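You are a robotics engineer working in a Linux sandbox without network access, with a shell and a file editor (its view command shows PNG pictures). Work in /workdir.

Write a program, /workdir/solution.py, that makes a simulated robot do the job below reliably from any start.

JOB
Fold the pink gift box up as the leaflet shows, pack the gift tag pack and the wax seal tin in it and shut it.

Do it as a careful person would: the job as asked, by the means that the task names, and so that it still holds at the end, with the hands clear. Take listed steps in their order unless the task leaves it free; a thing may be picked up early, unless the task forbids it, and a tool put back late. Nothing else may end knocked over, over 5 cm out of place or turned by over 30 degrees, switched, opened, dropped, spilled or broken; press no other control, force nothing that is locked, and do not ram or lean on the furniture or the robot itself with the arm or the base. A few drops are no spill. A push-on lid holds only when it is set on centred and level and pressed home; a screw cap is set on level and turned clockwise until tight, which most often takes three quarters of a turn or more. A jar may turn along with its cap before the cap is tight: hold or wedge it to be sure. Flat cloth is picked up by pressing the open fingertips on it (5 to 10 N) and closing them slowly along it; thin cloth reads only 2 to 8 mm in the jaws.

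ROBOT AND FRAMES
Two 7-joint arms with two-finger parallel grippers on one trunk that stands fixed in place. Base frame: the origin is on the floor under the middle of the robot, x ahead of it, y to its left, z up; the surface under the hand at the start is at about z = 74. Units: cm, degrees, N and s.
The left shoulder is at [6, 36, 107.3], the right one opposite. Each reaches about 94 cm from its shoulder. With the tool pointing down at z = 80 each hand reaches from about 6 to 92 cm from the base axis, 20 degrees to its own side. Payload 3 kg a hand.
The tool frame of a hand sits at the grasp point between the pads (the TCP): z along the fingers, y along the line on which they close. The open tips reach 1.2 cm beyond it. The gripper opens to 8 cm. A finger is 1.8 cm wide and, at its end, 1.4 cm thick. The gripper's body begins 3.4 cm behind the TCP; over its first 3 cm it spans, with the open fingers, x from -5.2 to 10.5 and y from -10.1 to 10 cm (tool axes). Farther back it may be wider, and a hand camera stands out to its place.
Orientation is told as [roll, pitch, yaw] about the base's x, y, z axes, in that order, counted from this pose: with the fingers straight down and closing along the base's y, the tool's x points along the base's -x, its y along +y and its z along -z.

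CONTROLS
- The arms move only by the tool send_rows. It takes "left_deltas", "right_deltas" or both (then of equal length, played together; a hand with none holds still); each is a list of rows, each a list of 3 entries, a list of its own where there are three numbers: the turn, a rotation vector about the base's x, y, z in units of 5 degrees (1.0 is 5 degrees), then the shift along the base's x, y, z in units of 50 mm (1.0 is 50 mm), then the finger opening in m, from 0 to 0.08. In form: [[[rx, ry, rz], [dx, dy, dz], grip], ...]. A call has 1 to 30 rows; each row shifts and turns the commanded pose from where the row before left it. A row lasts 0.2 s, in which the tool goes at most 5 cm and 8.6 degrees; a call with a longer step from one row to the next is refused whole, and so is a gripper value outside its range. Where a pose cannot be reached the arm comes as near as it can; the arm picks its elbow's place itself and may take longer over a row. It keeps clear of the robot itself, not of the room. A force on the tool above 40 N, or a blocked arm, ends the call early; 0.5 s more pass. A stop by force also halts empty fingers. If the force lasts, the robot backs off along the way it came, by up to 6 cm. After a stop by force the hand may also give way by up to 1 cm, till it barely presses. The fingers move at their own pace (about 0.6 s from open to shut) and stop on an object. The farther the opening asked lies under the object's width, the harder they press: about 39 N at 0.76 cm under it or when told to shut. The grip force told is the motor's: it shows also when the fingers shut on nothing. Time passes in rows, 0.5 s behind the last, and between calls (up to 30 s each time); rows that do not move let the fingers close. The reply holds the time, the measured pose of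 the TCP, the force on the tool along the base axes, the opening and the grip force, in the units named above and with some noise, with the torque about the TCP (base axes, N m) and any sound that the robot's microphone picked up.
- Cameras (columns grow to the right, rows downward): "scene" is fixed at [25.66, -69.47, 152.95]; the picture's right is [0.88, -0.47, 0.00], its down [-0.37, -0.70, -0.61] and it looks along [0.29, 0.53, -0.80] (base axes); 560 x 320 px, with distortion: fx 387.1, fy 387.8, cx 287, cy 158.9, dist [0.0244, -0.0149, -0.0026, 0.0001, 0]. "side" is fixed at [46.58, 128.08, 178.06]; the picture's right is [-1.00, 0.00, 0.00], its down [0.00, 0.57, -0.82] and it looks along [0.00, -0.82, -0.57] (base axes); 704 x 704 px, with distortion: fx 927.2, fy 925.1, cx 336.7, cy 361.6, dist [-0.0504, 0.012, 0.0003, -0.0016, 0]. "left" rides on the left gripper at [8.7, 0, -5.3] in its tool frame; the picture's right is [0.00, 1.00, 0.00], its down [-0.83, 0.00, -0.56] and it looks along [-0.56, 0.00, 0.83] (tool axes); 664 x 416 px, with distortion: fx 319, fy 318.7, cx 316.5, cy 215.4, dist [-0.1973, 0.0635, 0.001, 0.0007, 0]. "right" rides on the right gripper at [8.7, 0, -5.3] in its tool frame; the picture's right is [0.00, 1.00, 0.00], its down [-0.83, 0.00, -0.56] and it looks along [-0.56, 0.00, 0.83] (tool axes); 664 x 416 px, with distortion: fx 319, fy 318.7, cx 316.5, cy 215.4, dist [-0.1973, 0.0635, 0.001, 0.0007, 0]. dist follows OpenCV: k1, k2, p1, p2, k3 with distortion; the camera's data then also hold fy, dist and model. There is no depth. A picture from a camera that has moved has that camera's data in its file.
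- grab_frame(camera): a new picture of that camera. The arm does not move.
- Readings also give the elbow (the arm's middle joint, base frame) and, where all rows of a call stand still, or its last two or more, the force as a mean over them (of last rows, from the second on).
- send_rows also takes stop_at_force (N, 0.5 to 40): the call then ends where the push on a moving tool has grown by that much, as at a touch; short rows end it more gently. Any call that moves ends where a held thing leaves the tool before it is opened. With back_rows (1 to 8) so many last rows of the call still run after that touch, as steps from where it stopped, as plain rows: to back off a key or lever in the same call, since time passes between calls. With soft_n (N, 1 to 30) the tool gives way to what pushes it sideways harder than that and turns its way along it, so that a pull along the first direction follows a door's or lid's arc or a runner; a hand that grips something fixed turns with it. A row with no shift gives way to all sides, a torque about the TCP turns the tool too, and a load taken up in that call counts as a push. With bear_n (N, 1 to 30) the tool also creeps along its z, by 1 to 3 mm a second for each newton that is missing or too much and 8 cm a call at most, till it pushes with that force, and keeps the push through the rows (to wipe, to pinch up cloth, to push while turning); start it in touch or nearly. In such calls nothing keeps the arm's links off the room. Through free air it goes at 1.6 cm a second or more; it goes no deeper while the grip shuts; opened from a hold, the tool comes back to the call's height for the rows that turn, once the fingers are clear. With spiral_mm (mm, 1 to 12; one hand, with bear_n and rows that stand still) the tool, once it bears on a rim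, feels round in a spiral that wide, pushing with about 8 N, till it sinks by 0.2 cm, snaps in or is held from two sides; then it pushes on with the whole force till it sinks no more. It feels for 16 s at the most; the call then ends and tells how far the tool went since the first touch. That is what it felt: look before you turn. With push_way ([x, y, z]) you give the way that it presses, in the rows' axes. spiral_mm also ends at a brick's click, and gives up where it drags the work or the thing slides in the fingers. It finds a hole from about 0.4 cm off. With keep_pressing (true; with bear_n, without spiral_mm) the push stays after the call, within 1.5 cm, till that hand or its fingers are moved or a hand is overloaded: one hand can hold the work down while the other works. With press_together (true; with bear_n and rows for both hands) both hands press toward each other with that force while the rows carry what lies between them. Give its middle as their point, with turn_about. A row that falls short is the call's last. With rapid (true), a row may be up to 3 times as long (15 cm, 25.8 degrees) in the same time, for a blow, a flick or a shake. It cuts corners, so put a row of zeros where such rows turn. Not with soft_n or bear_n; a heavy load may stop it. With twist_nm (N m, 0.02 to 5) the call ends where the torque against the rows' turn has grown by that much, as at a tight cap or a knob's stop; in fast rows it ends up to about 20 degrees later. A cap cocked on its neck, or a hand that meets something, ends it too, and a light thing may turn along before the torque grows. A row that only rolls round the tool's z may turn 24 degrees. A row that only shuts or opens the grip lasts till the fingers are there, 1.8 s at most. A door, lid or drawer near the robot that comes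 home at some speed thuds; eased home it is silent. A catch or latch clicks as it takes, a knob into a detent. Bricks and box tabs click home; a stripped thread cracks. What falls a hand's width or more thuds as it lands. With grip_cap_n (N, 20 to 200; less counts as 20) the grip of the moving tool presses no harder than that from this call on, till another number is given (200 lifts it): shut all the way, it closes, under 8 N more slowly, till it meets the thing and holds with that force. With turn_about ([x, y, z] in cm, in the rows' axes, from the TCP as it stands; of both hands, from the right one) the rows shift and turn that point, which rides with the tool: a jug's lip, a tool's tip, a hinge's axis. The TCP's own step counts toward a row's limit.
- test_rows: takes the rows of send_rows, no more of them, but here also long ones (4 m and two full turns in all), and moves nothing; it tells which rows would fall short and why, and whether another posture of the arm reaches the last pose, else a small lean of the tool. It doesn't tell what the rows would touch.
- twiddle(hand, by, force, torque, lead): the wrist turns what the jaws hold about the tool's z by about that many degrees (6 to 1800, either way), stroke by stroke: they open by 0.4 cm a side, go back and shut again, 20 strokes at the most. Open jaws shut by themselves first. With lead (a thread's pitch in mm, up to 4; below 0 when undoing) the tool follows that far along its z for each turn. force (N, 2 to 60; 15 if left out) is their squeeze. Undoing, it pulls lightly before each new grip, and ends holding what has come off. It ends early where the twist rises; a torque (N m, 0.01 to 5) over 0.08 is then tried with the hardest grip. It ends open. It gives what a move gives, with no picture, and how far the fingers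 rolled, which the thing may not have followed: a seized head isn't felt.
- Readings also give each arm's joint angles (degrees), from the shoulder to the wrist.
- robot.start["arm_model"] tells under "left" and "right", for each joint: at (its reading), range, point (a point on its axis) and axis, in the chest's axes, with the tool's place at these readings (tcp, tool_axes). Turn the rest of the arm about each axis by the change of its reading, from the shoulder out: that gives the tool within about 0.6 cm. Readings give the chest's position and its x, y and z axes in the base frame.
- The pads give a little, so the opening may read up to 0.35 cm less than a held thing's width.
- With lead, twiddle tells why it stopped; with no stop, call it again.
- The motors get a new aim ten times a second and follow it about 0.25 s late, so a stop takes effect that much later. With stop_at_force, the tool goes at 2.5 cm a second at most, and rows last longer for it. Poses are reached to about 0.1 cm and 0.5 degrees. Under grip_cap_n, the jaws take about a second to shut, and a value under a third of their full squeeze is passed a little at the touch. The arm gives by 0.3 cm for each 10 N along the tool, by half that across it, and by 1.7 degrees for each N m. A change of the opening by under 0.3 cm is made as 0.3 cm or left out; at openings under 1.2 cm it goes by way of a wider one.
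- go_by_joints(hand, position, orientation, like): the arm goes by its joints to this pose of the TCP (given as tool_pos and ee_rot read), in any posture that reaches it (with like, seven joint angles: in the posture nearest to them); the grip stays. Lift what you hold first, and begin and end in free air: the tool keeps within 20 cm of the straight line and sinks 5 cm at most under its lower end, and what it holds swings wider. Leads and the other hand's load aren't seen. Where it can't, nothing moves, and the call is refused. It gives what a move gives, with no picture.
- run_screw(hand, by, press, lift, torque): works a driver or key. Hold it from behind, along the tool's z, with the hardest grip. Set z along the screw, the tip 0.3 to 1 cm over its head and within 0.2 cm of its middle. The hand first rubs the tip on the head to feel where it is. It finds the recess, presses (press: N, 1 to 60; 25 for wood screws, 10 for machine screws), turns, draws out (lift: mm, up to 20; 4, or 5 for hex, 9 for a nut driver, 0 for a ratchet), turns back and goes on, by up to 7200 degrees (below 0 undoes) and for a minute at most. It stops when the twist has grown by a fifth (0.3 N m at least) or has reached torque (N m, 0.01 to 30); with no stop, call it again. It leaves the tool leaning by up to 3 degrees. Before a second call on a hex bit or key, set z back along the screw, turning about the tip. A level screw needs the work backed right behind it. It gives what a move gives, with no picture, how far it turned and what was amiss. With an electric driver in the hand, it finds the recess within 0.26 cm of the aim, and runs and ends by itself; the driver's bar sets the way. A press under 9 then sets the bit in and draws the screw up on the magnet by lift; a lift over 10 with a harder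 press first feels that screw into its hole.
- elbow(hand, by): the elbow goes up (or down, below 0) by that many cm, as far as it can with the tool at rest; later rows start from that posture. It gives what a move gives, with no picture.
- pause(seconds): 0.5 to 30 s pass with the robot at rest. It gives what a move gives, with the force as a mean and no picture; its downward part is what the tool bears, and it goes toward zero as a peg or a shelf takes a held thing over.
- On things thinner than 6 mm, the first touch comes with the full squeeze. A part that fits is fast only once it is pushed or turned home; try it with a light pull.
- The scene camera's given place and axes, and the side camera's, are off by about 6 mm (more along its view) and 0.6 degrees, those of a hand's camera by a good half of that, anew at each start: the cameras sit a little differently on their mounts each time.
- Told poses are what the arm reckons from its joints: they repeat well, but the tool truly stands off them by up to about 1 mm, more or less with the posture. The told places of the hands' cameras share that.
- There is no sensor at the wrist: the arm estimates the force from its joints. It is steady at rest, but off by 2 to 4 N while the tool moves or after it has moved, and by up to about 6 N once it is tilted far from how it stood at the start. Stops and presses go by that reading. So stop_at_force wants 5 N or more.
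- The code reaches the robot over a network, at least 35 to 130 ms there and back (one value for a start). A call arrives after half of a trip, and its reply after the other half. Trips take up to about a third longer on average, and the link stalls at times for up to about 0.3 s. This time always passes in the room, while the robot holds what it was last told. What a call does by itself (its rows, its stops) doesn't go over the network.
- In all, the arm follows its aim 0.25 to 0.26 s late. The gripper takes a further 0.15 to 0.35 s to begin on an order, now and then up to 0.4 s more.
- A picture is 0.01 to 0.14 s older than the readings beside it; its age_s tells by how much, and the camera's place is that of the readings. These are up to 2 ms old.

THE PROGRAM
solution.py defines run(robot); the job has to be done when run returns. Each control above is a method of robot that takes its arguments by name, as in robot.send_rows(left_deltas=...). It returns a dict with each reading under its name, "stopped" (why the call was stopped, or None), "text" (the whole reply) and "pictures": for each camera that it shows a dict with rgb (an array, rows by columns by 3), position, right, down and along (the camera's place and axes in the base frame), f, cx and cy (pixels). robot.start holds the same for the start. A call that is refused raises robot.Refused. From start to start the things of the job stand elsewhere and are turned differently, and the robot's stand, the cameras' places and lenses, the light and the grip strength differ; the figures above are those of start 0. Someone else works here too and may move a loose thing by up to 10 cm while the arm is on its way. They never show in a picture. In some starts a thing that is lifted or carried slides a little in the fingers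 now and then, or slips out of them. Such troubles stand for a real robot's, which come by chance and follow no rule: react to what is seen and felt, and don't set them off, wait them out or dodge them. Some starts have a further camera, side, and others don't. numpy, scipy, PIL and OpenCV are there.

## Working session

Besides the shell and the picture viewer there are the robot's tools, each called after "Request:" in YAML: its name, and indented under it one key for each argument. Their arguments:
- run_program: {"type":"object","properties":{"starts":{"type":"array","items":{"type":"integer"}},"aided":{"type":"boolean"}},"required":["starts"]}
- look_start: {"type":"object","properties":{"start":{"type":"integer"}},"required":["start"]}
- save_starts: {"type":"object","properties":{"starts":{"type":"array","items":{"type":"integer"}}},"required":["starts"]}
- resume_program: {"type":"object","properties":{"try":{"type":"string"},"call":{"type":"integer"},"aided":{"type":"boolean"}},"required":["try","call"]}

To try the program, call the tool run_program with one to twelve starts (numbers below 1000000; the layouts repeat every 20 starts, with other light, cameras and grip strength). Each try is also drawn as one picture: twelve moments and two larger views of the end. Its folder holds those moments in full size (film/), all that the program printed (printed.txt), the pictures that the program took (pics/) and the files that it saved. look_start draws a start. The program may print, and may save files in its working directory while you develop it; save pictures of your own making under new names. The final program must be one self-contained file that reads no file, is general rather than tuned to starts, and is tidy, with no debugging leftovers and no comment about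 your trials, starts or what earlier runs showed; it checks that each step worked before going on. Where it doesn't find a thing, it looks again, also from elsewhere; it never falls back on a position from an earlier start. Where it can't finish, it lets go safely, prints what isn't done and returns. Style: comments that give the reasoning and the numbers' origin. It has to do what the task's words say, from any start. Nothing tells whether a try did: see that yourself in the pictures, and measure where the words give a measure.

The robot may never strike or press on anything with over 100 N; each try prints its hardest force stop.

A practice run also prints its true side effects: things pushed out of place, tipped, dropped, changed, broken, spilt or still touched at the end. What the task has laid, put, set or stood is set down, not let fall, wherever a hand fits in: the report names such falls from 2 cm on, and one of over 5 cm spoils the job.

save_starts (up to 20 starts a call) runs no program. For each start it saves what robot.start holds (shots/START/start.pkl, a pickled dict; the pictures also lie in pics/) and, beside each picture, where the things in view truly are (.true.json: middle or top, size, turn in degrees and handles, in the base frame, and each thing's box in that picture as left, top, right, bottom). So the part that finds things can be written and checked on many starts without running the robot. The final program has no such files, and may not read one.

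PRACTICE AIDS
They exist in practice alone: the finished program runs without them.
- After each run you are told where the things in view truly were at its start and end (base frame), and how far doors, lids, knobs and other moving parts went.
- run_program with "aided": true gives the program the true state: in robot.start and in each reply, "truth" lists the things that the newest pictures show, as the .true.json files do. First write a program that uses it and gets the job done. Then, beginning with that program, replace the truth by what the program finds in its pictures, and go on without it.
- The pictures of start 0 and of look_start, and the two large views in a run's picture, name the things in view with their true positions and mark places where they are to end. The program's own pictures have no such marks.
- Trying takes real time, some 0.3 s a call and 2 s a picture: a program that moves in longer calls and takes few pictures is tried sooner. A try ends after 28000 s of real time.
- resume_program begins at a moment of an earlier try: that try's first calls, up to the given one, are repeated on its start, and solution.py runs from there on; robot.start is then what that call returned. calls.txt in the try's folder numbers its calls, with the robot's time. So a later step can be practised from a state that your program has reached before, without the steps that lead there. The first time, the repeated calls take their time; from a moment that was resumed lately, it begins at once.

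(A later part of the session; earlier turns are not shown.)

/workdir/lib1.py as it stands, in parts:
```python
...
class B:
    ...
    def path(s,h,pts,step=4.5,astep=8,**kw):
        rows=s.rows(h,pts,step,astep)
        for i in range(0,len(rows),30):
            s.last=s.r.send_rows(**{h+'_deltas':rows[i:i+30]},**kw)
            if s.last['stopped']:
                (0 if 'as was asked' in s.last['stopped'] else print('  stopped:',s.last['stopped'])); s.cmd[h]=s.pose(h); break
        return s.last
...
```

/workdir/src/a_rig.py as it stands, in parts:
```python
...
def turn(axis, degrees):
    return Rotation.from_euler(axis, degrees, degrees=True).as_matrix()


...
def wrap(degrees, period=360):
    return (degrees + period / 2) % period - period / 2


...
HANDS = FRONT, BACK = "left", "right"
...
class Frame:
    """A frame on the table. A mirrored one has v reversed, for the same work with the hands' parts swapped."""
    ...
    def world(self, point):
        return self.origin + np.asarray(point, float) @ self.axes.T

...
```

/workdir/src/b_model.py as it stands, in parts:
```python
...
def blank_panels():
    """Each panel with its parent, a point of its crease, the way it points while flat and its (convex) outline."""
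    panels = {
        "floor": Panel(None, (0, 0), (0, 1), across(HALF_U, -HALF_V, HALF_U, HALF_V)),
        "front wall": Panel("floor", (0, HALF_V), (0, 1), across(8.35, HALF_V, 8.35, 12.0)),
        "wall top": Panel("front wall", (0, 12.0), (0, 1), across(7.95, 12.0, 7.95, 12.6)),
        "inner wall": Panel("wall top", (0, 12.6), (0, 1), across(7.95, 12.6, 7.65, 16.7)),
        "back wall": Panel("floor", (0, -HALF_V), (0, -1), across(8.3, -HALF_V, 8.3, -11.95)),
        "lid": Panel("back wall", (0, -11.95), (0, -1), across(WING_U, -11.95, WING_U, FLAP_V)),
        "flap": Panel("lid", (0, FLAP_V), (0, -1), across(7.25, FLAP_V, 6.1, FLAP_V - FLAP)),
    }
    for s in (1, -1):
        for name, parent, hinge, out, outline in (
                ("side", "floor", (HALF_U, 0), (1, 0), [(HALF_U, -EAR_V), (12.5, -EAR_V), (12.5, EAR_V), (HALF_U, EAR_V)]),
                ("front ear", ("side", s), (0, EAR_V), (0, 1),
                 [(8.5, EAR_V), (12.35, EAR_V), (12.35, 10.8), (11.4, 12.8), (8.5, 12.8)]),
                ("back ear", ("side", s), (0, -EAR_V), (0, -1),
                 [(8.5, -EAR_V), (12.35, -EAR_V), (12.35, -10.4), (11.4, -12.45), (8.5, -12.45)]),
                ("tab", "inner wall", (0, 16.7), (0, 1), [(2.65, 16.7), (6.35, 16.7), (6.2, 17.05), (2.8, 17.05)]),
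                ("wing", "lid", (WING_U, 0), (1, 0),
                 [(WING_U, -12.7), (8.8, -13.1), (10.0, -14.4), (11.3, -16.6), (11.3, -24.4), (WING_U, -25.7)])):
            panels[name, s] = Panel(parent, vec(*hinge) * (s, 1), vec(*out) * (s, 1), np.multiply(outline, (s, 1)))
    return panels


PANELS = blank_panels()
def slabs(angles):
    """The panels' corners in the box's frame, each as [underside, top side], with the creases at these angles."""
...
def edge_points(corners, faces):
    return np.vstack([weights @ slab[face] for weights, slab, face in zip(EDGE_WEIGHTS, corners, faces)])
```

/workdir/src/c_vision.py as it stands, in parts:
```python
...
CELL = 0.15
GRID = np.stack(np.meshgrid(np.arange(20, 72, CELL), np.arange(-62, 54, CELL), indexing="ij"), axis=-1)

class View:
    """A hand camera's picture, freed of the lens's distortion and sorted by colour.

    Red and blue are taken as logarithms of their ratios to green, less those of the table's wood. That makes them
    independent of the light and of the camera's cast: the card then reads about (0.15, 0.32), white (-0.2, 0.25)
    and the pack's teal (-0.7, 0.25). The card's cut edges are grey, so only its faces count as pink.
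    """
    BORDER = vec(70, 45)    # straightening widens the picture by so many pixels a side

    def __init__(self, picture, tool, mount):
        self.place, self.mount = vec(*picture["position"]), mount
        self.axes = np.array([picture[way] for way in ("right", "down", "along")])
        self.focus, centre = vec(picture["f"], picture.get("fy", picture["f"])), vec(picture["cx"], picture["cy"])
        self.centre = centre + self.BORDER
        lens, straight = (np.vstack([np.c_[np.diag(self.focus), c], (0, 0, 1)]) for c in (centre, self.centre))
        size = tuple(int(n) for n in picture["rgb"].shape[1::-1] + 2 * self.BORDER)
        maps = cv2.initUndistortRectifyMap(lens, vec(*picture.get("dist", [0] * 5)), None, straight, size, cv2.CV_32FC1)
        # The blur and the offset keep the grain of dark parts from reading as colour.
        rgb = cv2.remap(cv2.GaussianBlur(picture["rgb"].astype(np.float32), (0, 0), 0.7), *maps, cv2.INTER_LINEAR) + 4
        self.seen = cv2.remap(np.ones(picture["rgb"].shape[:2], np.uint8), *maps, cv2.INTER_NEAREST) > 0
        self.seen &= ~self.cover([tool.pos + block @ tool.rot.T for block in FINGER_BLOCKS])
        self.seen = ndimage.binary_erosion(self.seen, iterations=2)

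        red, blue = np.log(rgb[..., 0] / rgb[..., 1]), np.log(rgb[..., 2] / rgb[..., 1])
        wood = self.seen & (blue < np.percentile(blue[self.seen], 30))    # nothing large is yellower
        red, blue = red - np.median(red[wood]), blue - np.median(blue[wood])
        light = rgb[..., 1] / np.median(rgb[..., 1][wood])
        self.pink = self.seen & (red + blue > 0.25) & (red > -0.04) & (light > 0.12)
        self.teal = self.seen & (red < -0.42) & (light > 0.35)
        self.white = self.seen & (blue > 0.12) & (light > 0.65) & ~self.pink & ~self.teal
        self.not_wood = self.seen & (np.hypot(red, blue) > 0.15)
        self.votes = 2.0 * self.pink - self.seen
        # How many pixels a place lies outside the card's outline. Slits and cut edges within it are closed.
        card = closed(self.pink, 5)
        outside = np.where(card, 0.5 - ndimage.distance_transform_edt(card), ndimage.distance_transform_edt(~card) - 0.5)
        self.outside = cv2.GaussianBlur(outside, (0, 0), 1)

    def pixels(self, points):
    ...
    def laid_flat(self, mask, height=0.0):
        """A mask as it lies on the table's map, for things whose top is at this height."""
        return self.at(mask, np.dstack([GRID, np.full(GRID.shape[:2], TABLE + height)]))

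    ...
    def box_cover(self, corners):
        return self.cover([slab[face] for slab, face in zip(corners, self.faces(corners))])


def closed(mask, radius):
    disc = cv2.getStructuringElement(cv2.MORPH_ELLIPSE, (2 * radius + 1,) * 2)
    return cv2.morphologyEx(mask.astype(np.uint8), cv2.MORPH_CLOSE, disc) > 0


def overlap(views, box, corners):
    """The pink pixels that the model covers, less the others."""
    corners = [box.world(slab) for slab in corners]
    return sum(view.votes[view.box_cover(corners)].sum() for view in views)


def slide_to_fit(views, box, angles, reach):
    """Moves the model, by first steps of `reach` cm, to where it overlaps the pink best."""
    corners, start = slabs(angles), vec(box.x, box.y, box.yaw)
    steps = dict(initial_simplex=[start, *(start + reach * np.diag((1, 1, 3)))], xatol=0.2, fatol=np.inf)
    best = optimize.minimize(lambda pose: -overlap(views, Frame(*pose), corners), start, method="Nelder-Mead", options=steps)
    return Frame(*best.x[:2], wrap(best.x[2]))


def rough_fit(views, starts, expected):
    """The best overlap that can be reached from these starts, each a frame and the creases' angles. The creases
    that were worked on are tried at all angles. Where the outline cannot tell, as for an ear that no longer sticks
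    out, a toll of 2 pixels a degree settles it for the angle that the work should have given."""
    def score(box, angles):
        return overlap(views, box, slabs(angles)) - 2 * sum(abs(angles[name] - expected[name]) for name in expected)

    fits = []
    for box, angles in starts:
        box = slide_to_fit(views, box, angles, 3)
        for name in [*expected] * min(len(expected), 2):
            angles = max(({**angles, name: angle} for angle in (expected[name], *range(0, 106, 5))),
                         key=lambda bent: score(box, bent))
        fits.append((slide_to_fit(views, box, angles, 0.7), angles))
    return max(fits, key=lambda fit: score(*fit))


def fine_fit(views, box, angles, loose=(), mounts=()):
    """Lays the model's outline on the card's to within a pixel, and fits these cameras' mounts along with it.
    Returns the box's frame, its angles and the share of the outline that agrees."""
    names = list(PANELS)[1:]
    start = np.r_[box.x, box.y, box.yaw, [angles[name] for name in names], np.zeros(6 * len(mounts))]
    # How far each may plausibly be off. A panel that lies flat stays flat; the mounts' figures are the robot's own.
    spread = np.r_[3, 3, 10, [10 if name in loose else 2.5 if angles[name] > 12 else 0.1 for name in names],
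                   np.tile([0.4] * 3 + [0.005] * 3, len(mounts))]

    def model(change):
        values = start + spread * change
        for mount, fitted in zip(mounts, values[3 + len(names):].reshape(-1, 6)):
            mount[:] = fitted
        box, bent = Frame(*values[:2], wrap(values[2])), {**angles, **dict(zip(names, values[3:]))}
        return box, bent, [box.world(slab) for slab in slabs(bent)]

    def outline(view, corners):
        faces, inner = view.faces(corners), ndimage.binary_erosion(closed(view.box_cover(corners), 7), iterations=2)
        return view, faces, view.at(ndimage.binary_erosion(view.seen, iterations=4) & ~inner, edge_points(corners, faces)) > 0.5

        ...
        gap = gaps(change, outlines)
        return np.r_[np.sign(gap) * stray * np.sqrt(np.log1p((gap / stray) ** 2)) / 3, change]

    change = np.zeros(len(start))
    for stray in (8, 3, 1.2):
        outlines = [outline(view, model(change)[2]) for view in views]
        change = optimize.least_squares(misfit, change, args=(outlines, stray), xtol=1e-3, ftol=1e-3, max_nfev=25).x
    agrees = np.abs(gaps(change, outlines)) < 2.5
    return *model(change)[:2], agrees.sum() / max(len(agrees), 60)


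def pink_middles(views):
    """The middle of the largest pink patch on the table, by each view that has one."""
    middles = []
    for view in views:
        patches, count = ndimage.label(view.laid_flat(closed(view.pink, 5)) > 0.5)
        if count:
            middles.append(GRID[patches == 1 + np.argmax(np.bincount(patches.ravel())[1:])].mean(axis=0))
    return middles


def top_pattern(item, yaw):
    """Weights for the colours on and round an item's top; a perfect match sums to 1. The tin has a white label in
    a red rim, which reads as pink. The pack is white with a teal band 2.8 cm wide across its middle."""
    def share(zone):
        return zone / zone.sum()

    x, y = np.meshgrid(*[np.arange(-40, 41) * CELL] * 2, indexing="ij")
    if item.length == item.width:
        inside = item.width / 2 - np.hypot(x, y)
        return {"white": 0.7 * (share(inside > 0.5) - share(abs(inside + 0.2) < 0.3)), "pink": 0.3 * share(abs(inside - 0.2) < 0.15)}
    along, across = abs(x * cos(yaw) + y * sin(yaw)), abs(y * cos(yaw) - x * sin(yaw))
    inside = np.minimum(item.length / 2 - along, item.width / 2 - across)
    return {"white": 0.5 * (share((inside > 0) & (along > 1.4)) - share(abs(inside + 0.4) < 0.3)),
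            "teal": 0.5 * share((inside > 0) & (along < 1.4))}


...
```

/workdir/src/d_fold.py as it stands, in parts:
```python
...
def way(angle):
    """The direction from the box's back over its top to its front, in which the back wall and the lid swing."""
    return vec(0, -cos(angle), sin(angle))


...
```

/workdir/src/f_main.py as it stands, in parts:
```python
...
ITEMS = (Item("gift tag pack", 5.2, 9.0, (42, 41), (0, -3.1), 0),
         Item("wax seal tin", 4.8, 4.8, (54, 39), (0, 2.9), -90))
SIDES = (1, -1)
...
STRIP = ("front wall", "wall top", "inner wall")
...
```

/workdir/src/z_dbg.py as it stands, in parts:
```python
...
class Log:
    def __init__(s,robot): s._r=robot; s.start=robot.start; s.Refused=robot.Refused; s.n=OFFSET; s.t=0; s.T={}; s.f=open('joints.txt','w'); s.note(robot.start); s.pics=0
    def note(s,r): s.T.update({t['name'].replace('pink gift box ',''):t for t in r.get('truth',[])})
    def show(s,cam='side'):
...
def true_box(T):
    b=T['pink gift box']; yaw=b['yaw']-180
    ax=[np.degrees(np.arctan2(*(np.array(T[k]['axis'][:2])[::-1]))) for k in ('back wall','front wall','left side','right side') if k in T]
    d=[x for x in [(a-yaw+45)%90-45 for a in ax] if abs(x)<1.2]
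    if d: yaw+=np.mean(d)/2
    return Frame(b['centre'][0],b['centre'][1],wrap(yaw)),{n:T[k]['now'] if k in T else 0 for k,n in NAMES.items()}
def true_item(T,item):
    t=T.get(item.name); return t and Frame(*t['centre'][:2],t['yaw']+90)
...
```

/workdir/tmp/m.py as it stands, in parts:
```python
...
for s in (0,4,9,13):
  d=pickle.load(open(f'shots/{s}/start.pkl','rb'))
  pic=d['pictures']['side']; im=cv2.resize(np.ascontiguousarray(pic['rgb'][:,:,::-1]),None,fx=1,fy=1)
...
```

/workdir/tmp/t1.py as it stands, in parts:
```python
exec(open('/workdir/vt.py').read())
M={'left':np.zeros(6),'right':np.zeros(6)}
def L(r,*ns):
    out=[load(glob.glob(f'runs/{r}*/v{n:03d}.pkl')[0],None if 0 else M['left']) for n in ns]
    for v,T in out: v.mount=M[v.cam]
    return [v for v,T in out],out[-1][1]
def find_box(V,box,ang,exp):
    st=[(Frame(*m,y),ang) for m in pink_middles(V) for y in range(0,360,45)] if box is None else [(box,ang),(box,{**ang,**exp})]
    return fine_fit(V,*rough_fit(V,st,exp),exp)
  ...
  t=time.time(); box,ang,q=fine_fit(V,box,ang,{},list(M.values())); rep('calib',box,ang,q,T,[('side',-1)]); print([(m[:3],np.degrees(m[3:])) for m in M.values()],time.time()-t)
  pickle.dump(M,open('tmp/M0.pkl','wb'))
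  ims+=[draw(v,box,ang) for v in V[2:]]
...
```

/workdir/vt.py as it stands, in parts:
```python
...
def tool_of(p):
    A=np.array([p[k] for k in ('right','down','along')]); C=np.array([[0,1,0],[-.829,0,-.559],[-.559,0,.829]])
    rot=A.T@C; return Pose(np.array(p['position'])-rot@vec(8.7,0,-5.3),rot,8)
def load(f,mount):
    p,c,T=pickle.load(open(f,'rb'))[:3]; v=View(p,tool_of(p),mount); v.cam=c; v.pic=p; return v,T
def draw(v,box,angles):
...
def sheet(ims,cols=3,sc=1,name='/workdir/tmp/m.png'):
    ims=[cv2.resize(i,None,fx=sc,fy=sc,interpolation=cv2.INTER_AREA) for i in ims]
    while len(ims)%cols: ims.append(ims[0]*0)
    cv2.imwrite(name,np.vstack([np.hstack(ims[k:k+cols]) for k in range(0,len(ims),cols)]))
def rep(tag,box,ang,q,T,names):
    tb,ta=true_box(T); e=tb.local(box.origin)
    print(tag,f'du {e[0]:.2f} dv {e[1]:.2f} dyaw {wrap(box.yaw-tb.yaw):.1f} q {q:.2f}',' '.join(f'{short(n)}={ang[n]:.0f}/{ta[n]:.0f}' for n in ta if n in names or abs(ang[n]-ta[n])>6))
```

View /workdir/tmp/m.png

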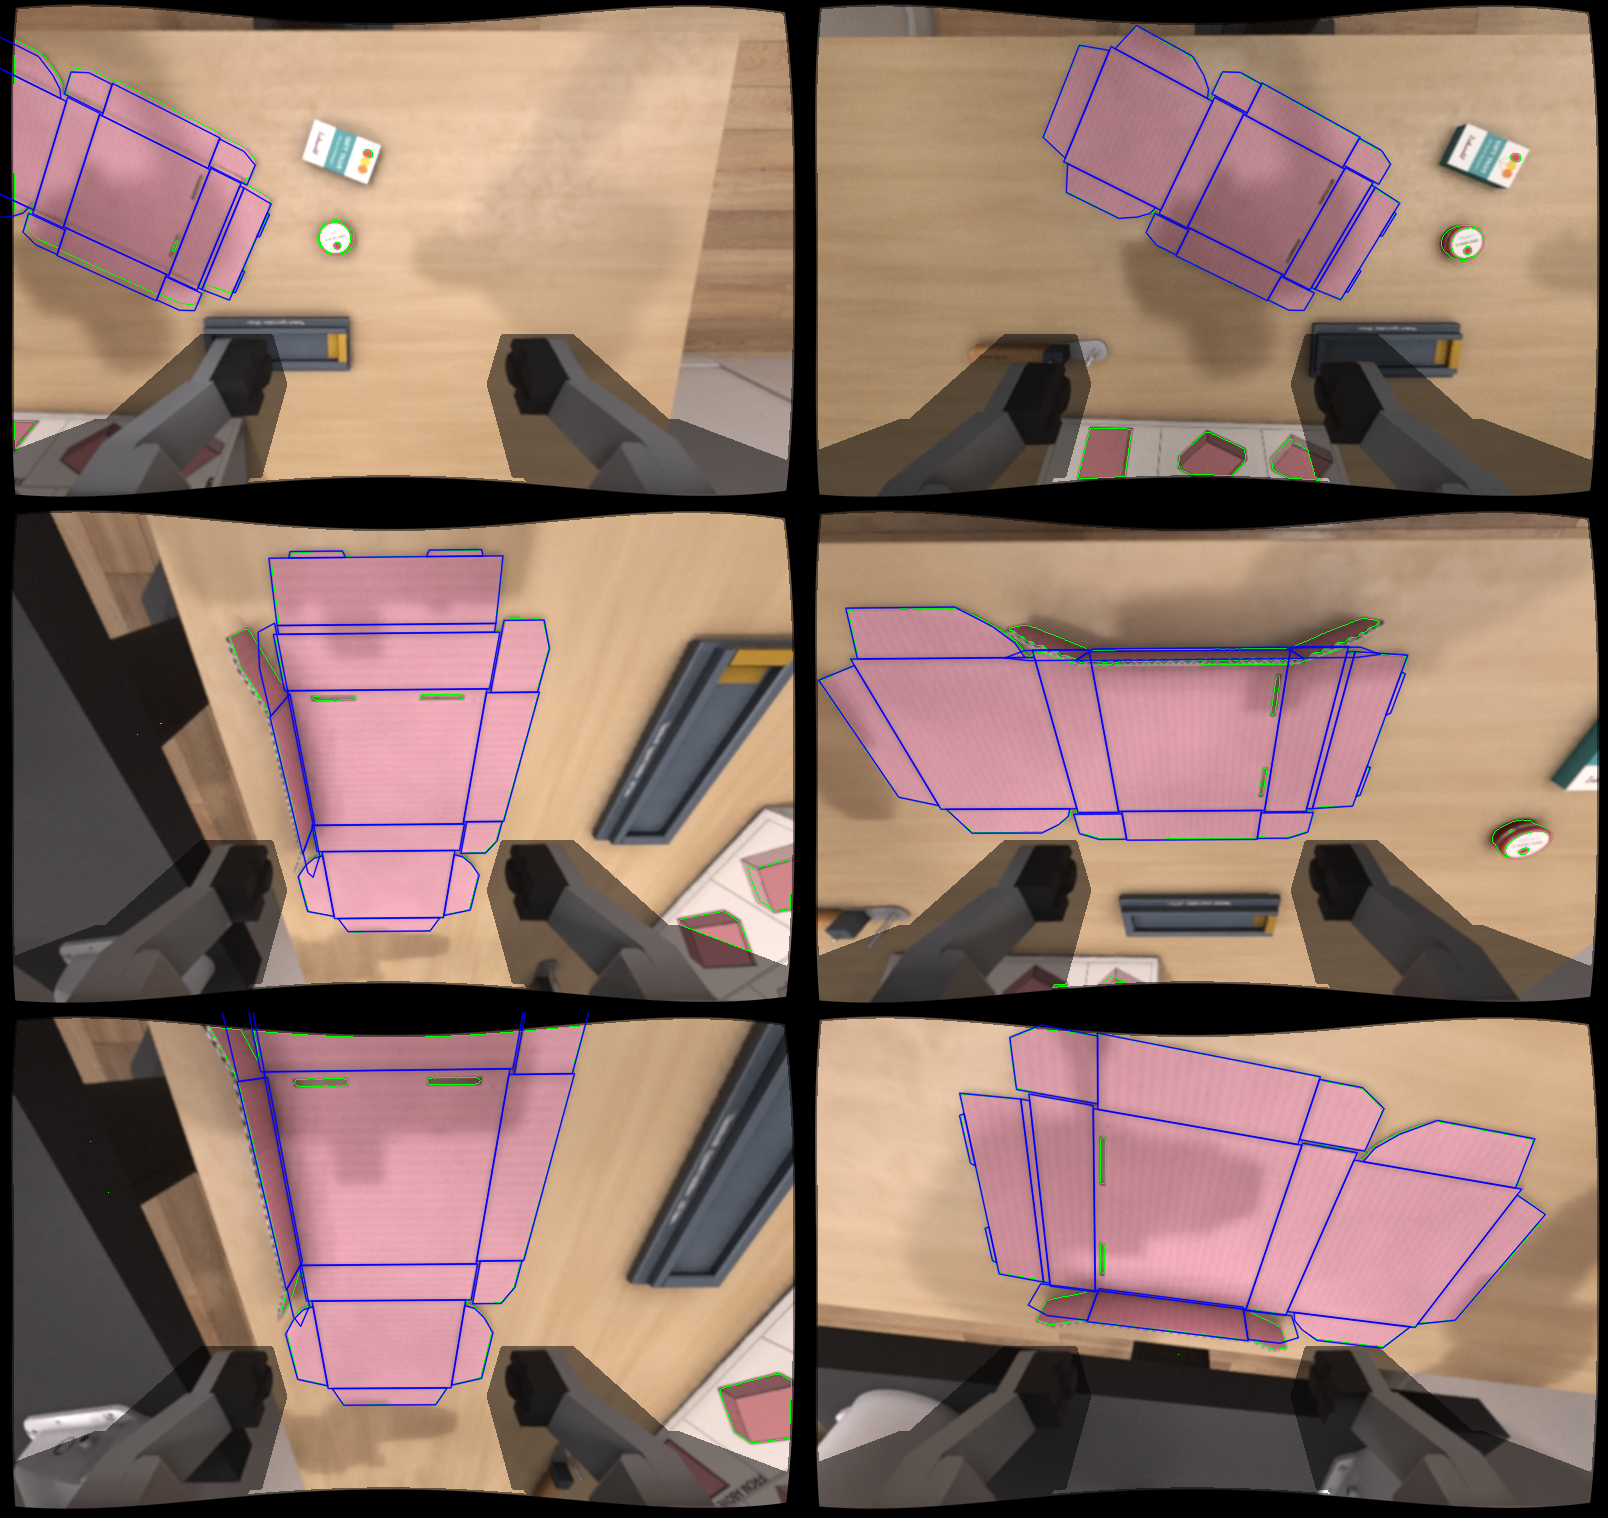

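```bash
cd /workdir && sed -i 's/\*range(0, 106, 5)/*range(-25, 106, 5)/' src/c_vision.py && cat > tmp/t3.py <<'E'
__name__='x'
exec(open('/workdir/tmp/t1.py').read())
M.update(pickle.load(open('tmp/M0.pkl','rb')))
ang=dict.fromkeys(PANELS,0.0); box=Frame(42,3,0)
S=lambda s:{('side',s):85,('front ear',s):-22,('back ear',s):-22}
ST=lambda *a:dict(zip(STRIP,a))
P=lambda n,a:{(n,s):a for s in SIDES}
ims=[]
seq=[('054',70,S(-1)),('054',94,S(1)),('054',120,P('front ear',89)),('054',135,ST(47,9,8)),('054',146,ST(47,9,8)),('054',156,ST(16,10,53)),('054',181,ST(89,79,100)),('054',193,ST(89,79,100)),('059',186,ST(89,79,100)),('059',213,ST(89,79,100)),('059',231,P('back ear',89)),('059',239,{}),('059',281,{**P('wing',93),'flap':69}),('059',296,{'back wall':37,'lid':3}),('062',331,{}),('062',343,{}),('061',344,{'back wall':87,'lid':94})]
for r,n,exp in seq:
    V,T=L(r,n)
    if n==239: box=Frame(43,19,0)
    t=time.time(); box,ang,q=find_box(V,box,ang,exp); rep(f'{r}/{n} {time.time()-t:.0f}s',box,ang,q,T,exp); ims.append(draw(V[0],box,ang)[20:470,180:620])
sheet(ims[1:],4,1)
E
python tmp/t3.py
```

```text
054/70 1s du -0.02 dv 0.07 dyaw 0.5 q 0.97 s-=85/85 fe-=-22/-22 be-=-15/-22
054/94 1s du -0.04 dv 0.08 dyaw 0.3 q 0.97 s+=84/84 fe+=-20/-20 be+=-14/0 be-=-15/-22
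054/120 1s du 0.03 dv 0.10 dyaw 0.3 q 0.99 fe+=90/88 fe-=90/90 be+=-14/0
054/135 1s du -0.02 dv -0.01 dyaw 0.1 q 1.00 be+=-14/0 FW=6/7 WT=6/7 IW=6/6
054/146 1s du -0.12 dv 0.02 dyaw 0.1 q 0.98 be+=-14/0 FW=45/47 WT=11/9 IW=10/8
054/156 1s du 0.03 dv -0.03 dyaw 0.3 q 0.92 be+=-14/0 FW=14/16 WT=20/10 IW=57/53
054/181 1s du -0.15 dv 1.87 dyaw -0.1 q 0.70 FW=76/52 WT=81/32 IW=100/71
054/193 1s du -0.14 dv 1.45 dyaw 0.4 q 0.74 FW=70/52 WT=74/48 IW=100/44
059/186 1s du -0.04 dv 0.20 dyaw 0.1 q 0.96 FW=54/52 WT=76/35 IW=93/70
059/213 1s du -0.08 dv -0.03 dyaw 0.3 q 1.00 FW=91/89 WT=79/79 IW=100/100
059/231 1s du -0.03 dv 0.04 dyaw 0.1 q 0.99 be+=90/89 be-=90/90
059/239 0s du -0.06 dv -0.15 dyaw 0.2 q 0.99 
059/281 1s du -0.02 dv -0.04 dyaw 0.2 q 0.96 w+=94/94 w-=93/93 FL=70/68
059/296 1s du -0.08 dv -0.03 dyaw 0.3 q 0.99 BW=37/-0 LID=4/5
062/331 0s du -0.08 dv -0.03 dyaw 0.4 q 0.98 fe+=90/0 fe-=91/0
062/343 0s du -0.10 dv -0.01 dyaw 0.4 q 0.99 fe+=90/0 fe-=91/0
061/344 1s du -0.13 dv -0.05 dyaw -0.1 q 0.88 fe+=90/0 fe-=91/0 w-=93/-3 BW=81/51 LID=12/52
```

View /workdir/tmp/m.png

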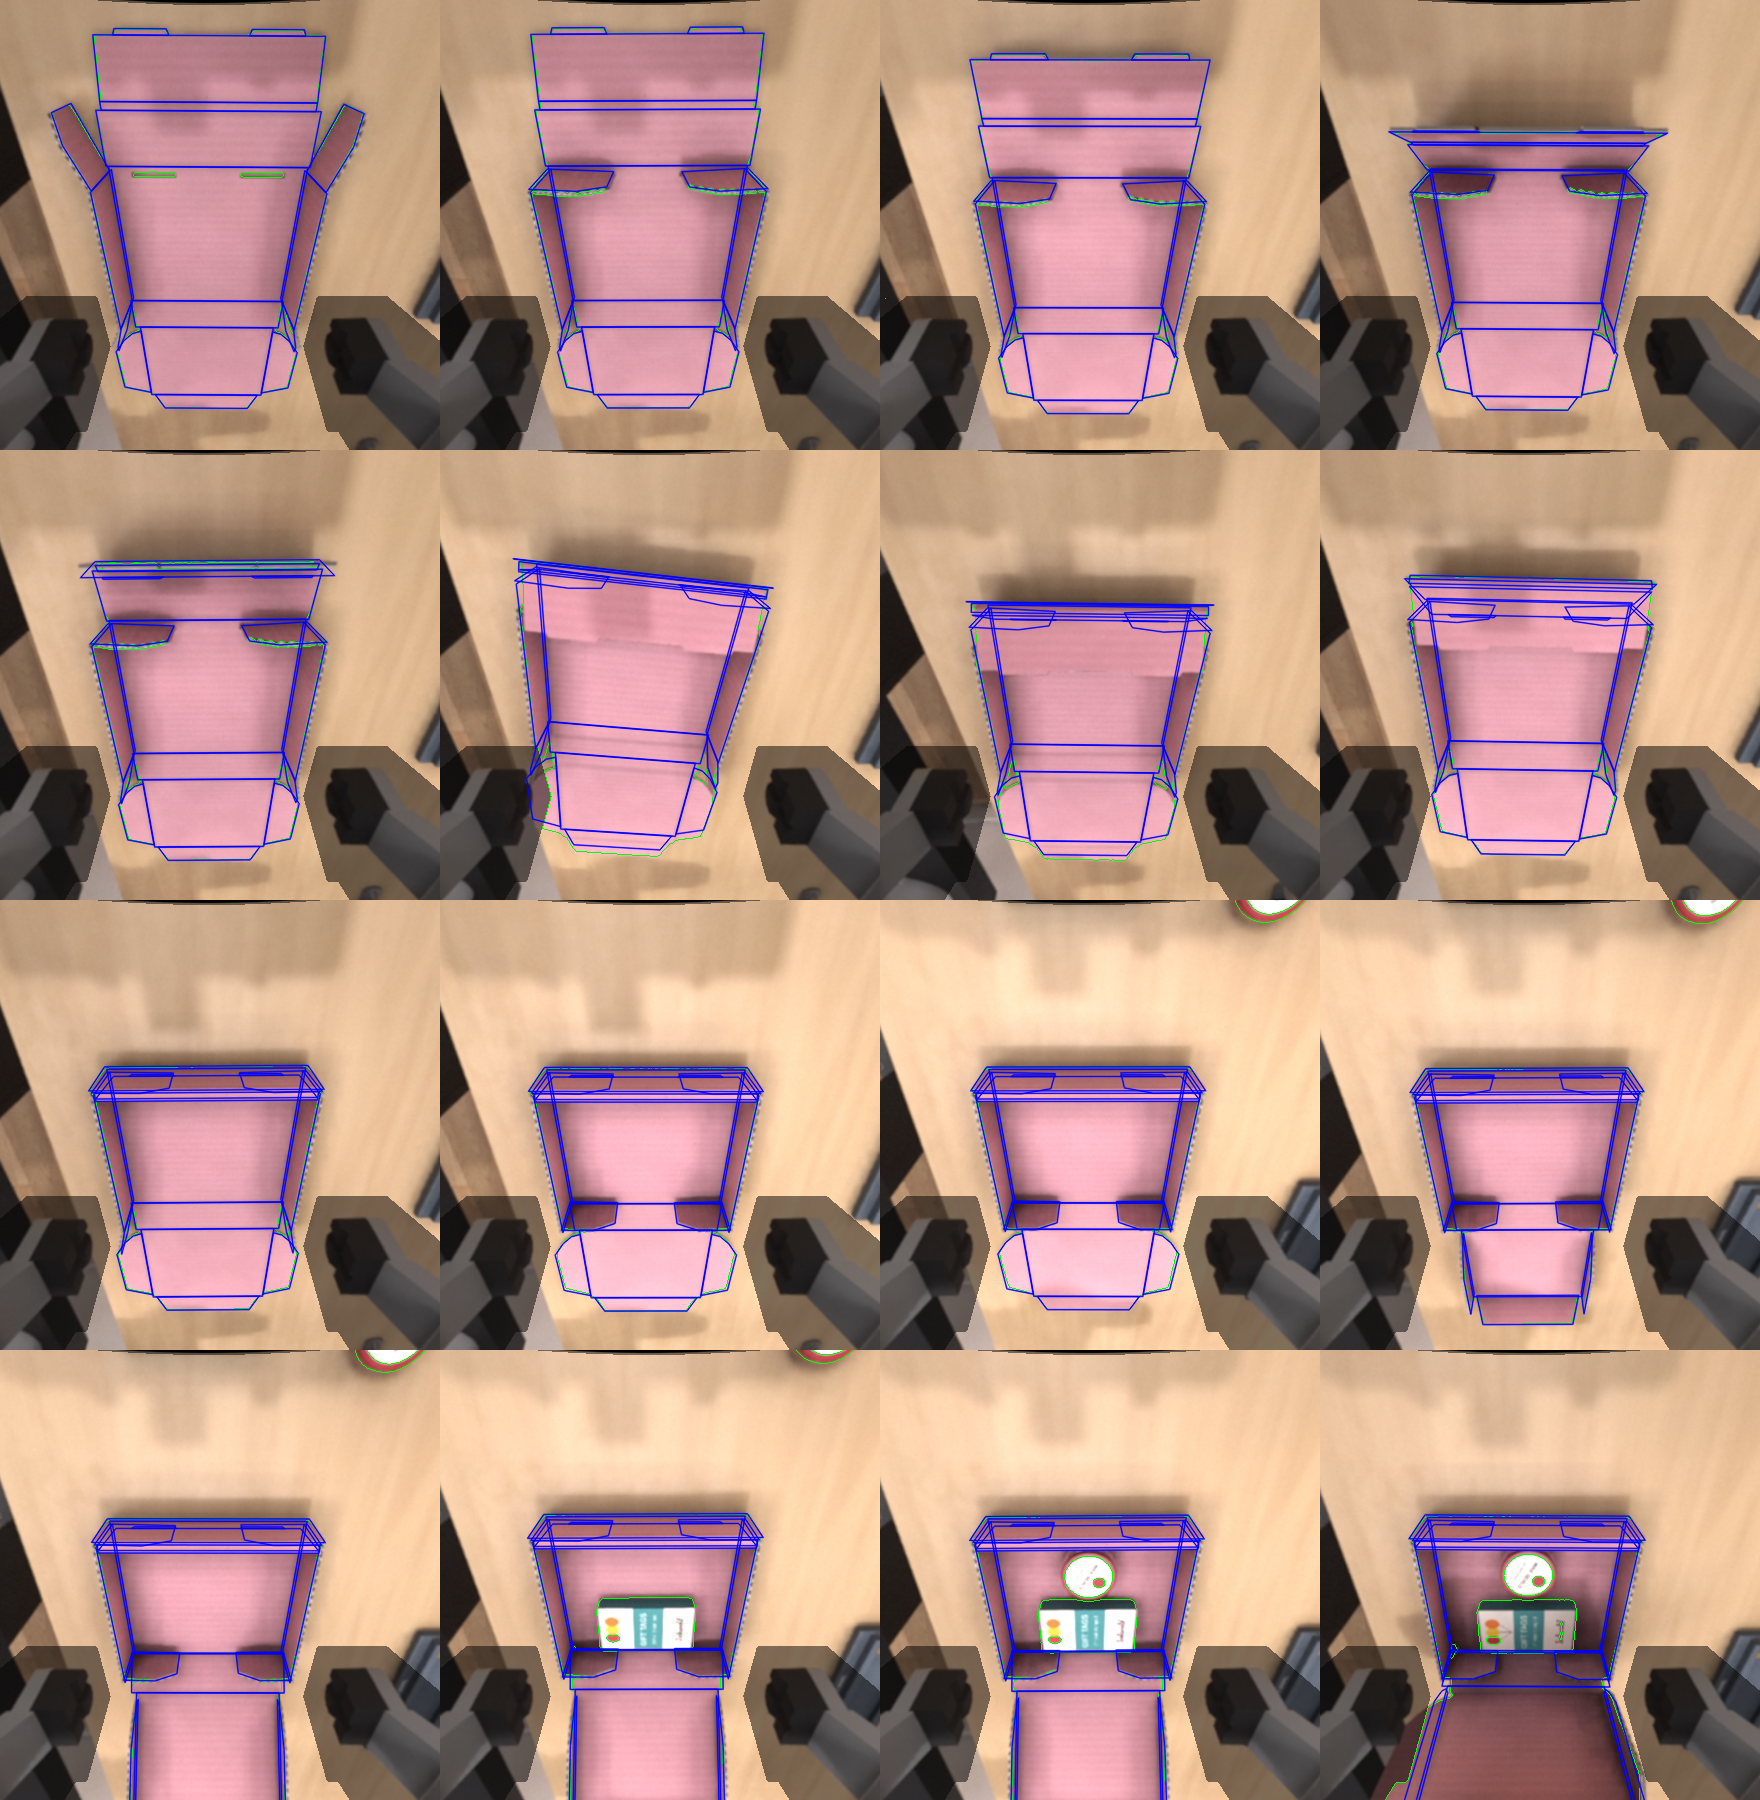

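```bash
cd /workdir && python - <<'E'
s=open('src/c_vision.py').read()
a=s.index('def rough_fit'); b=s.index('def fine_fit')
s=s[:a]+'''def rough_fit(views, box, angles, loose):
    """The best overlap near this state, with the `loose` creases tried at all angles. Where the outline cannot
    tell, as for an ear that no longer sticks out, a toll of half a pixel a degree leaves the angle as it is."""
    box, given = slide_to_fit(views, box, angles, 3), angles
    for name in [*loose] * min(len(loose), 2):
        angles = max(({**angles, name: angle} for angle in (given[name], *range(-25, 106, 5))),
                     key=lambda bent: overlap(views, box, slabs(bent)) - abs(bent[name] - given[name]) / 2)
    return slide_to_fit(views, box, angles, 0.7), angles


'''+s[b:]
a=s.index('def pink_middles'); b=s.index('def top_pattern')
s=s[:a]+'''def fit_box(views, box, angles, expected):
    """Fits the model after a step that should have left some creases at the `expected` angles. It may have done
    so fully, by half or not at all; the fit starts from each, and a later one has to agree clearly better."""
    best = None
    for share in (1, 0.5, 0) if expected else (1,):
        bent = {**angles, **{name: angles[name] + share * (angle - angles[name]) for name, angle in expected.items()}}
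        fit = fine_fit(views, *rough_fit(views, box, bent, expected), expected)
        if best is None or fit.agreement > best.agreement + 0.02:
            best = fit
    return best


def seek_box(views, angles):
    """Seeks the box in every direction about each view's largest pink patch. None if there is no such patch."""
    tries = []
    for view in views:
        patches = ndimage.label(view.laid_flat(closed(view.pink, 5)) > 0.5)[0]
        sizes = np.bincount(patches.ravel(), minlength=2)[1:] * CELL ** 2
        if sizes.max() > 80:
            middle = GRID[patches == 1 + sizes.argmax()].mean(axis=0)
            tries += [slide_to_fit(views, Frame(*middle, yaw), angles, 5) for yaw in range(0, 360, 45)]
    return max(tries, key=lambda box: overlap(views, box, slabs(angles)), default=None)


'''+s[b:]
s=s.replace('''
    Returns the box's frame, its angles and the share of the outline that agrees."""''','"""')
s=s.replace("    return *model(change)[:2], agrees.sum() / max(len(agrees), 60)","    return Fit(*model(change)[:2], agrees.sum() / max(len(agrees), 60))")
s=s.replace('''

class View:''','''
Fit = namedtuple("Fit", "box angles agreement")    # agreement: the share of the model's outline that lies on the card's


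class View:''')
open('src/c_vision.py','w').write(s)
E
cat > tmp/t3.py <<'E'
__name__='x'
exec(open('/workdir/tmp/t1.py').read())
M.update(pickle.load(open('tmp/M0.pkl','rb')))
ang=dict.fromkeys(PANELS,0.0); box=Frame(42,3,0)
S=lambda s:{('side',s):85,('front ear',s):-22,('back ear',s):-22}
ST=lambda *a:dict(zip(STRIP,a))
P=lambda n,a:{(n,s):a for s in SIDES}
ims=[]
seq=[('054',70,S(-1)),('054',94,S(1)),('054',120,P('front ear',89)),('054',135,ST(47,9,8)),('054',146,ST(47,9,8)),('054',156,ST(16,10,53)),('054',181,ST(89,79,100)),('054',193,ST(89,79,100)),('059',186,ST(89,79,100)),('059',213,ST(89,79,100)),('059',231,P('back ear',89)),('059',239,{}),('059',281,{**P('wing',93),'flap':69}),('059',296,{'back wall':37,'lid':3}),('062',331,{}),('062',343,{}),('061',344,{'back wall':87,'lid':94})]
for k,(r,n,exp) in enumerate(seq):
    V,T=L(r,n)
    if n==239: box=Frame(43,19,0)
    t=time.time(); box,ang,q=fit_box(V,box,ang,exp); rep(f'{r}/{n} {time.time()-t:.0f}s',box,ang,q,T,exp)
    if k+1<len(seq) and seq[k+1][2] and seq[k+1][2]!=exp:
        rep('      neg',*fit_box(V,box,ang,seq[k+1][2]),T,seq[k+1][2])
    if k%4==1:
        b,a,q=fit_box(V,Frame(box.x+7,box.y-7,12),ang,{}); rep('      moved',b,a,q,T,[])
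E
python tmp/t3.py
```

```text
054/70 2s du -0.02 dv 0.07 dyaw 0.5 q 0.97 s-=85/85 fe-=-22/-22 be-=-15/-22
      neg du 0.01 dv 0.07 dyaw 0.5 q 0.98 s+=-1/0 fe+=-2/0 be+=0/0 be-=-15/-22
054/94 2s du -0.04 dv 0.08 dyaw 0.3 q 0.97 s+=84/84 fe+=-20/-20 be+=-14/0 be-=-15/-22
      neg du -0.03 dv 0.08 dyaw 0.3 q 0.97 fe+=-20/-20 fe-=-22/-22 be+=-14/0 be-=-15/-22
      moved du -0.03 dv 0.08 dyaw 0.3 q 0.97 be+=-14/0 be-=-15/-22
054/120 1s du 0.03 dv 0.10 dyaw 0.3 q 0.99 fe+=101/88 fe-=106/90 be+=-14/0
      neg du 0.03 dv 0.10 dyaw 0.3 q 1.00 fe+=101/88 fe-=106/90 be+=-14/0 FW=-0/0 WT=-2/-0 IW=0/-0
054/135 2s du -0.02 dv 0.01 dyaw 0.1 q 0.99 fe+=101/88 fe-=106/90 be+=-14/0 FW=7/7 WT=5/7 IW=7/6
054/146 2s du -0.12 dv 0.05 dyaw 0.1 q 0.98 fe+=101/89 fe-=106/90 be+=-14/0 FW=45/47 WT=10/9 IW=10/8
      neg du -0.12 dv -0.00 dyaw 0.1 q 0.99 fe+=101/89 fe-=106/90 be+=-14/0 FW=41/47 WT=1/9 IW=34/8
054/156 3s du 0.03 dv -0.02 dyaw 0.3 q 0.92 fe+=101/88 fe-=106/90 be+=-14/0 FW=14/16 WT=19/10 IW=62/53
      neg du 0.02 dv 0.16 dyaw 0.3 q 0.97 fe+=101/88 fe-=106/90 be+=-14/0 FW=6/16 WT=77/10 IW=82/53
      moved du 0.03 dv -0.02 dyaw 0.3 q 0.92 fe+=101/88 fe-=106/90 be+=-14/0 WT=20/10 IW=62/53
054/181 2s du -0.10 dv 0.04 dyaw -0.1 q 1.00 fe+=101/88 fe-=106/88 FW=52/52 WT=47/32 IW=58/71
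054/193 2s du -0.10 dv 0.01 dyaw 0.3 q 1.00 fe+=101/88 fe-=106/90 FW=52/52 WT=41/48 IW=54/44
059/186 2s du -0.03 dv 0.05 dyaw 0.1 q 1.00 fe+=101/88 fe-=106/88 FW=53/52 WT=55/35 IW=54/70
059/213 2s du -0.08 dv -0.04 dyaw 0.2 q 1.00 fe+=101/90 fe-=106/90 FW=91/89 WT=79/79 IW=100/100
      neg du -0.07 dv -0.05 dyaw 0.2 q 1.00 fe+=101/90 fe-=106/90 be+=-16/-14 be-=-18/-16
      moved du -0.07 dv -0.04 dyaw 0.2 q 1.00 fe+=101/90 fe-=106/90
059/231 1s du -0.03 dv 0.04 dyaw 0.1 q 0.99 fe+=101/90 fe-=106/90 be+=105/89 be-=100/90
059/239 0s du -0.07 dv -0.16 dyaw 0.2 q 0.99 fe+=101/90 fe-=106/90 be+=105/89 be-=100/90
      neg du -0.06 dv -0.16 dyaw 0.2 q 0.99 fe+=101/90 fe-=106/90 be+=105/89 be-=100/90 w+=-8/0 w-=-5/0 FL=1/0
059/281 2s du -0.02 dv -0.05 dyaw 0.2 q 0.96 fe+=101/90 fe-=106/90 be+=105/89 be-=100/90 w+=94/94 w-=93/93 FL=50/68
      neg du -0.02 dv -0.05 dyaw 0.2 q 0.95 fe+=101/90 fe-=106/90 be+=105/89 be-=100/90 FL=51/68 BW=-2/-0 LID=2/0
059/296 1s du -0.08 dv -0.03 dyaw 0.3 q 0.98 fe+=101/90 fe-=106/90 be+=105/89 be-=100/90 FL=50/69 BW=37/-0 LID=4/5
      moved du -0.09 dv -0.03 dyaw 0.2 q 0.98 fe+=101/90 fe-=106/90 be+=105/89 be-=100/90 FL=50/69 BW=37/-0
062/331 0s du -0.08 dv -0.03 dyaw 0.4 q 0.98 fe+=101/0 fe-=106/0 be+=105/88 be-=100/92 FL=50/70
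062/343 0s du -0.11 dv -0.01 dyaw 0.4 q 0.99 fe+=101/0 fe-=106/0 be+=105/88 be-=100/92 FL=50/70
      neg du -0.11 dv -0.01 dyaw 0.5 q 0.99 fe+=101/0 fe-=106/0 be+=105/88 be-=100/92 FL=50/70 BW=37/37 LID=3/3
061/344 3s du -0.14 dv -0.04 dyaw -0.1 q 0.91 fe+=101/0 fe-=106/0 be+=105/88 be-=100/92 w-=92/-3 FL=50/70 BW=55/51 LID=49/52
```

```bash
cd /workdir && python - <<'E'
s=open('src/c_vision.py').read()
s=s.replace('''        self.votes = 2.0 * self.pink - self.seen
        # How many pixels a place lies outside the card's outline. Slits and cut edges within it are closed.
        card = closed(self.pink, 5)
        outside = np.where(card, 0.5 - ndimage.distance_transform_edt(card), ndimage.distance_transform_edt(~card) - 0.5)
        self.outside = cv2.GaussianBlur(outside, (0, 0), 1)
''','''        self.card = closed(self.pink, 5)    # with its slits and the cut edges within its outline
        self.votes = np.where(self.card, 1, -1) * self.seen
        self.outside = cv2.GaussianBlur(distance_from(self.card), (0, 0), 1)
''')
s=s.replace('''def overlap(views''','''def distance_from(mask):
    """In pixels from the mask's edge; below zero inside it."""
    return np.where(mask, 0.5 - ndimage.distance_transform_edt(mask), ndimage.distance_transform_edt(~mask) - 0.5)


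def overlap(views''')
s=s.replace("view.laid_flat(closed(view.pink, 5))","view.laid_flat(view.card)")
s=s.replace("a toll of half a pixel a degree","a toll of a pixel a degree").replace("abs(bent[name] - given[name]) / 2)","abs(bent[name] - given[name]))")
s+='''class Room:
    """The free part of the table: whatever is neither wood nor the box is in the way."""
    EDGE = 34     # nearer than this lies the table's own edge, which the card may overhang ...
    PLINTH = 17   # ... up to the robot's plinth

    def __init__(self, views, box, angles):
        corners = [box.world(slab) for slab in slabs(angles)]
        others = [view.not_wood & ~ndimage.binary_dilation(view.box_cover(corners), iterations=7) for view in views]
        taken = np.any([view.laid_flat(mask, 1) > 0.5 for view, mask in zip(views, others)], axis=0)
        self.taken = ndimage.binary_opening(taken, iterations=3) & (GRID[..., 0] > self.EDGE)
        self.clear = distance_from(self.taken) * CELL

    def clearance(self, points):
        cells = np.moveaxis((points - GRID[0, 0]) / CELL, -1, 0)
        return np.minimum(ndimage.map_coordinates(self.clear, cells, order=0, mode="nearest"), points[..., 0] - self.PLINTH)

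    def free_spot(self, near, radius):
        free = GRID[(self.clear > radius) & (GRID[..., 0] > self.EDGE + 4)]
        return min(free[::7], key=lambda spot: np.linalg.norm(spot - near), default=near)

    def slide(self, box, angles, goal):
        """Frames along which the box gets to the goal: the cheapest way over a lattice of places and turns, with a
        toll for coming within 2.5 cm of anything. The blank is 47 cm long, and may have to swing round between things."""
        yaws, xs, ys = goal.yaw + np.arange(-270, 271, 5), goal.x + np.arange(-6, 19, 1.5), goal.y + np.arange(-42, 10, 1.5)
        lattice = np.stack(np.meshgrid(xs, ys, yaws, indexing="ij"), axis=-1)
        rim = edge_points(slabs(angles), [1] * len(PANELS))[::3]
        room = np.stack([self.clearance(lattice[:, :, 0, None, :2] + (rim @ turn("z", yaw).T)[:, :2]).min(axis=-1)
                         for yaw in yaws], axis=-1)
        toll, steps = 3 * np.clip(2.5 - room, 0, None) ** 2, np.indices((3, 3, 3)) - 1
        cost = np.where(np.abs(lattice - (goal.x, goal.y, goal.yaw)).max(axis=-1) < 0.1, 0, 1e9)
        while True:
            cheaper = np.minimum(cost, toll + ndimage.grey_erosion(cost, structure=-np.linalg.norm(steps, axis=0), mode="nearest"))
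            if np.array_equal(cheaper, cost):
                break
            cost = cheaper
        # The box's turn can be undone either way round.
        starts = [(np.abs(xs - box.x).argmin(), np.abs(ys - box.y).argmin(), k)
                  for k in np.flatnonzero(np.abs(wrap(yaws - box.yaw)) <= 2.5)]
        way_there = [min(starts, key=cost.__getitem__)]
        while cost[way_there[-1]] > 0:
            around = np.clip(steps.reshape(3, -1).T + way_there[-1], 0, np.subtract(cost.shape, 1))
            way_there.append(min(map(tuple, around), key=cost.__getitem__))
        return [Frame(*lattice[node]) for node in way_there[1:-1]] + [goal]


'''
open('src/c_vision.py','w').write(s)
E
cat > tmp/t4.py <<'E'
exec(open('/workdir/vt.py').read())
ims=[]
for s in range(20):
    st=pickle.load(open(f'shots/{s}/start.pkl','rb')); T={}
    import json
    for f in glob.glob(f'shots/{s}/pics/*.true.json'):
        j=json.load(open(f)); j=j if isinstance(j,list) else j.get('things',j); T.update({t['name'].replace('pink gift box ',''):t for t in j})
    box,ang=true_box(T); ang={**dict.fromkeys(PANELS,0.0),**ang}
    V=[View(st['pictures'][h],tool_of(st['pictures'][h]),np.zeros(6)) for h in HANDS]
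    room=Room(V,box,ang)
    # items are parked by then
    for it in ITEMS:
        tr=true_item(T,it); room.taken&=np.linalg.norm(GRID-tr.origin[:2],axis=-1)>(7.5 if it.length>5 else 5)
    room.clear=distance_from(room.taken)*CELL
    sd=-1 if abs(box.yaw)<90 else 1; ang['side',sd]=85
    near=GRID[room.taken&(abs(GRID[...,1]-3)<30)][:,0].min(initial=72); wx=np.clip(near-17.8,42,46)
    t=time.time(); path=room.slide(box,ang,Frame(wx,3)); t=time.time()-t
    rim=edge_points(slabs(ang),[1]*len(PANELS)); cl=[room.clearance(f.world(rim)[:,:2]).min() for f in [box]+path]
    print(s,f'{box.x:.0f} {box.y:.0f} {box.yaw:.0f} near {near:.1f} wx {wx:.1f} n {len(path)} start clr {cl[0]:.1f} min {min(cl):.1f} t {t:.1f}')
    im=np.dstack([255-200*room.taken]*3).astype(np.uint8)
    for f,col in [(p,(255,200,150)) for p in path[::2]]+[(box,(0,0,255)),(path[-1],(0,150,0))]:
        for sl in slabs(ang): cv2.polylines(im,[np.int32((f.world(sl[1])[:,:2]-GRID[0,0])/CELL)[:,::-1].copy()],True,col,1)
    cv2.putText(im,str(s),(5,25),0,1,(0,0,0),2); ims.append(im)
sheet(ims,4,.6)
E
python tmp/t4.py
```

```text
0 47 -14 -27 near 64.1 wx 46.0 n 11 start clr 2.2 min 2.2 t 3.0
1 45 -22 -34 near 59.0 wx 42.0 n 17 start clr 4.2 min 3.2 t 2.6
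2 44 -8 -22 near 59.4 wx 42.0 n 7 start clr 0.5 min 0.5 t 3.0
3 45 -12 -2 near 59.4 wx 42.0 n 10 start clr 1.9 min 1.9 t 3.3
4 48 -8 0 near 64.1 wx 46.0 n 7 start clr 3.8 min 3.8 t 2.3
5 42 -17 21 near 38.4 wx 42.0 n 13 start clr 0.3 min 0.3 t 2.9
6 52 -13 -25 near 68.7 wx 46.0 n 11 start clr 3.3 min 3.3 t 3.0
7 43 -19 -22 near 59.3 wx 42.0 n 14 start clr 3.1 min 3.0 t 3.2
8 44 -26 68 near 59.0 wx 42.0 n 21 start clr 0.4 min 0.4 t 2.5
9 48 -14 4 near 59.3 wx 42.0 n 11 start clr 0.4 min 0.4 t 2.2
10 48 -16 -174 near 59.6 wx 42.0 n 39 start clr 2.2 min 2.0 t 3.3
11 53 -15 -32 near 64.2 wx 46.0 n 15 start clr 0.5 min 0.5 t 2.5
12 43 -28 -16 near 59.6 wx 42.0 n 21 start clr 5.7 min 5.0 t 2.8
13 48 -18 6 near 58.8 wx 42.0 n 14 start clr 0.5 min 0.5 t 2.9
14 55 -16 -40 near 69.6 wx 46.0 n 15 start clr 0.3 min 0.3 t 2.3
15 44 -6 -32 near 59.7 wx 42.0 n 7 start clr 0.3 min 0.3 t 3.0
16 48 -22 2 near 59.0 wx 42.0 n 18 start clr 1.3 min 1.3 t 2.8
17 42 -12 31 near 59.6 wx 42.0 n 10 start clr 0.3 min 0.3 t 3.0
18 46 -18 -21 near 64.5 wx 46.0 n 14 start clr 3.2 min 3.2 t 3.0
19 47 -23 -7 near 64.5 wx 46.0 n 18 start clr 4.7 min 4.7 t 2.9
```

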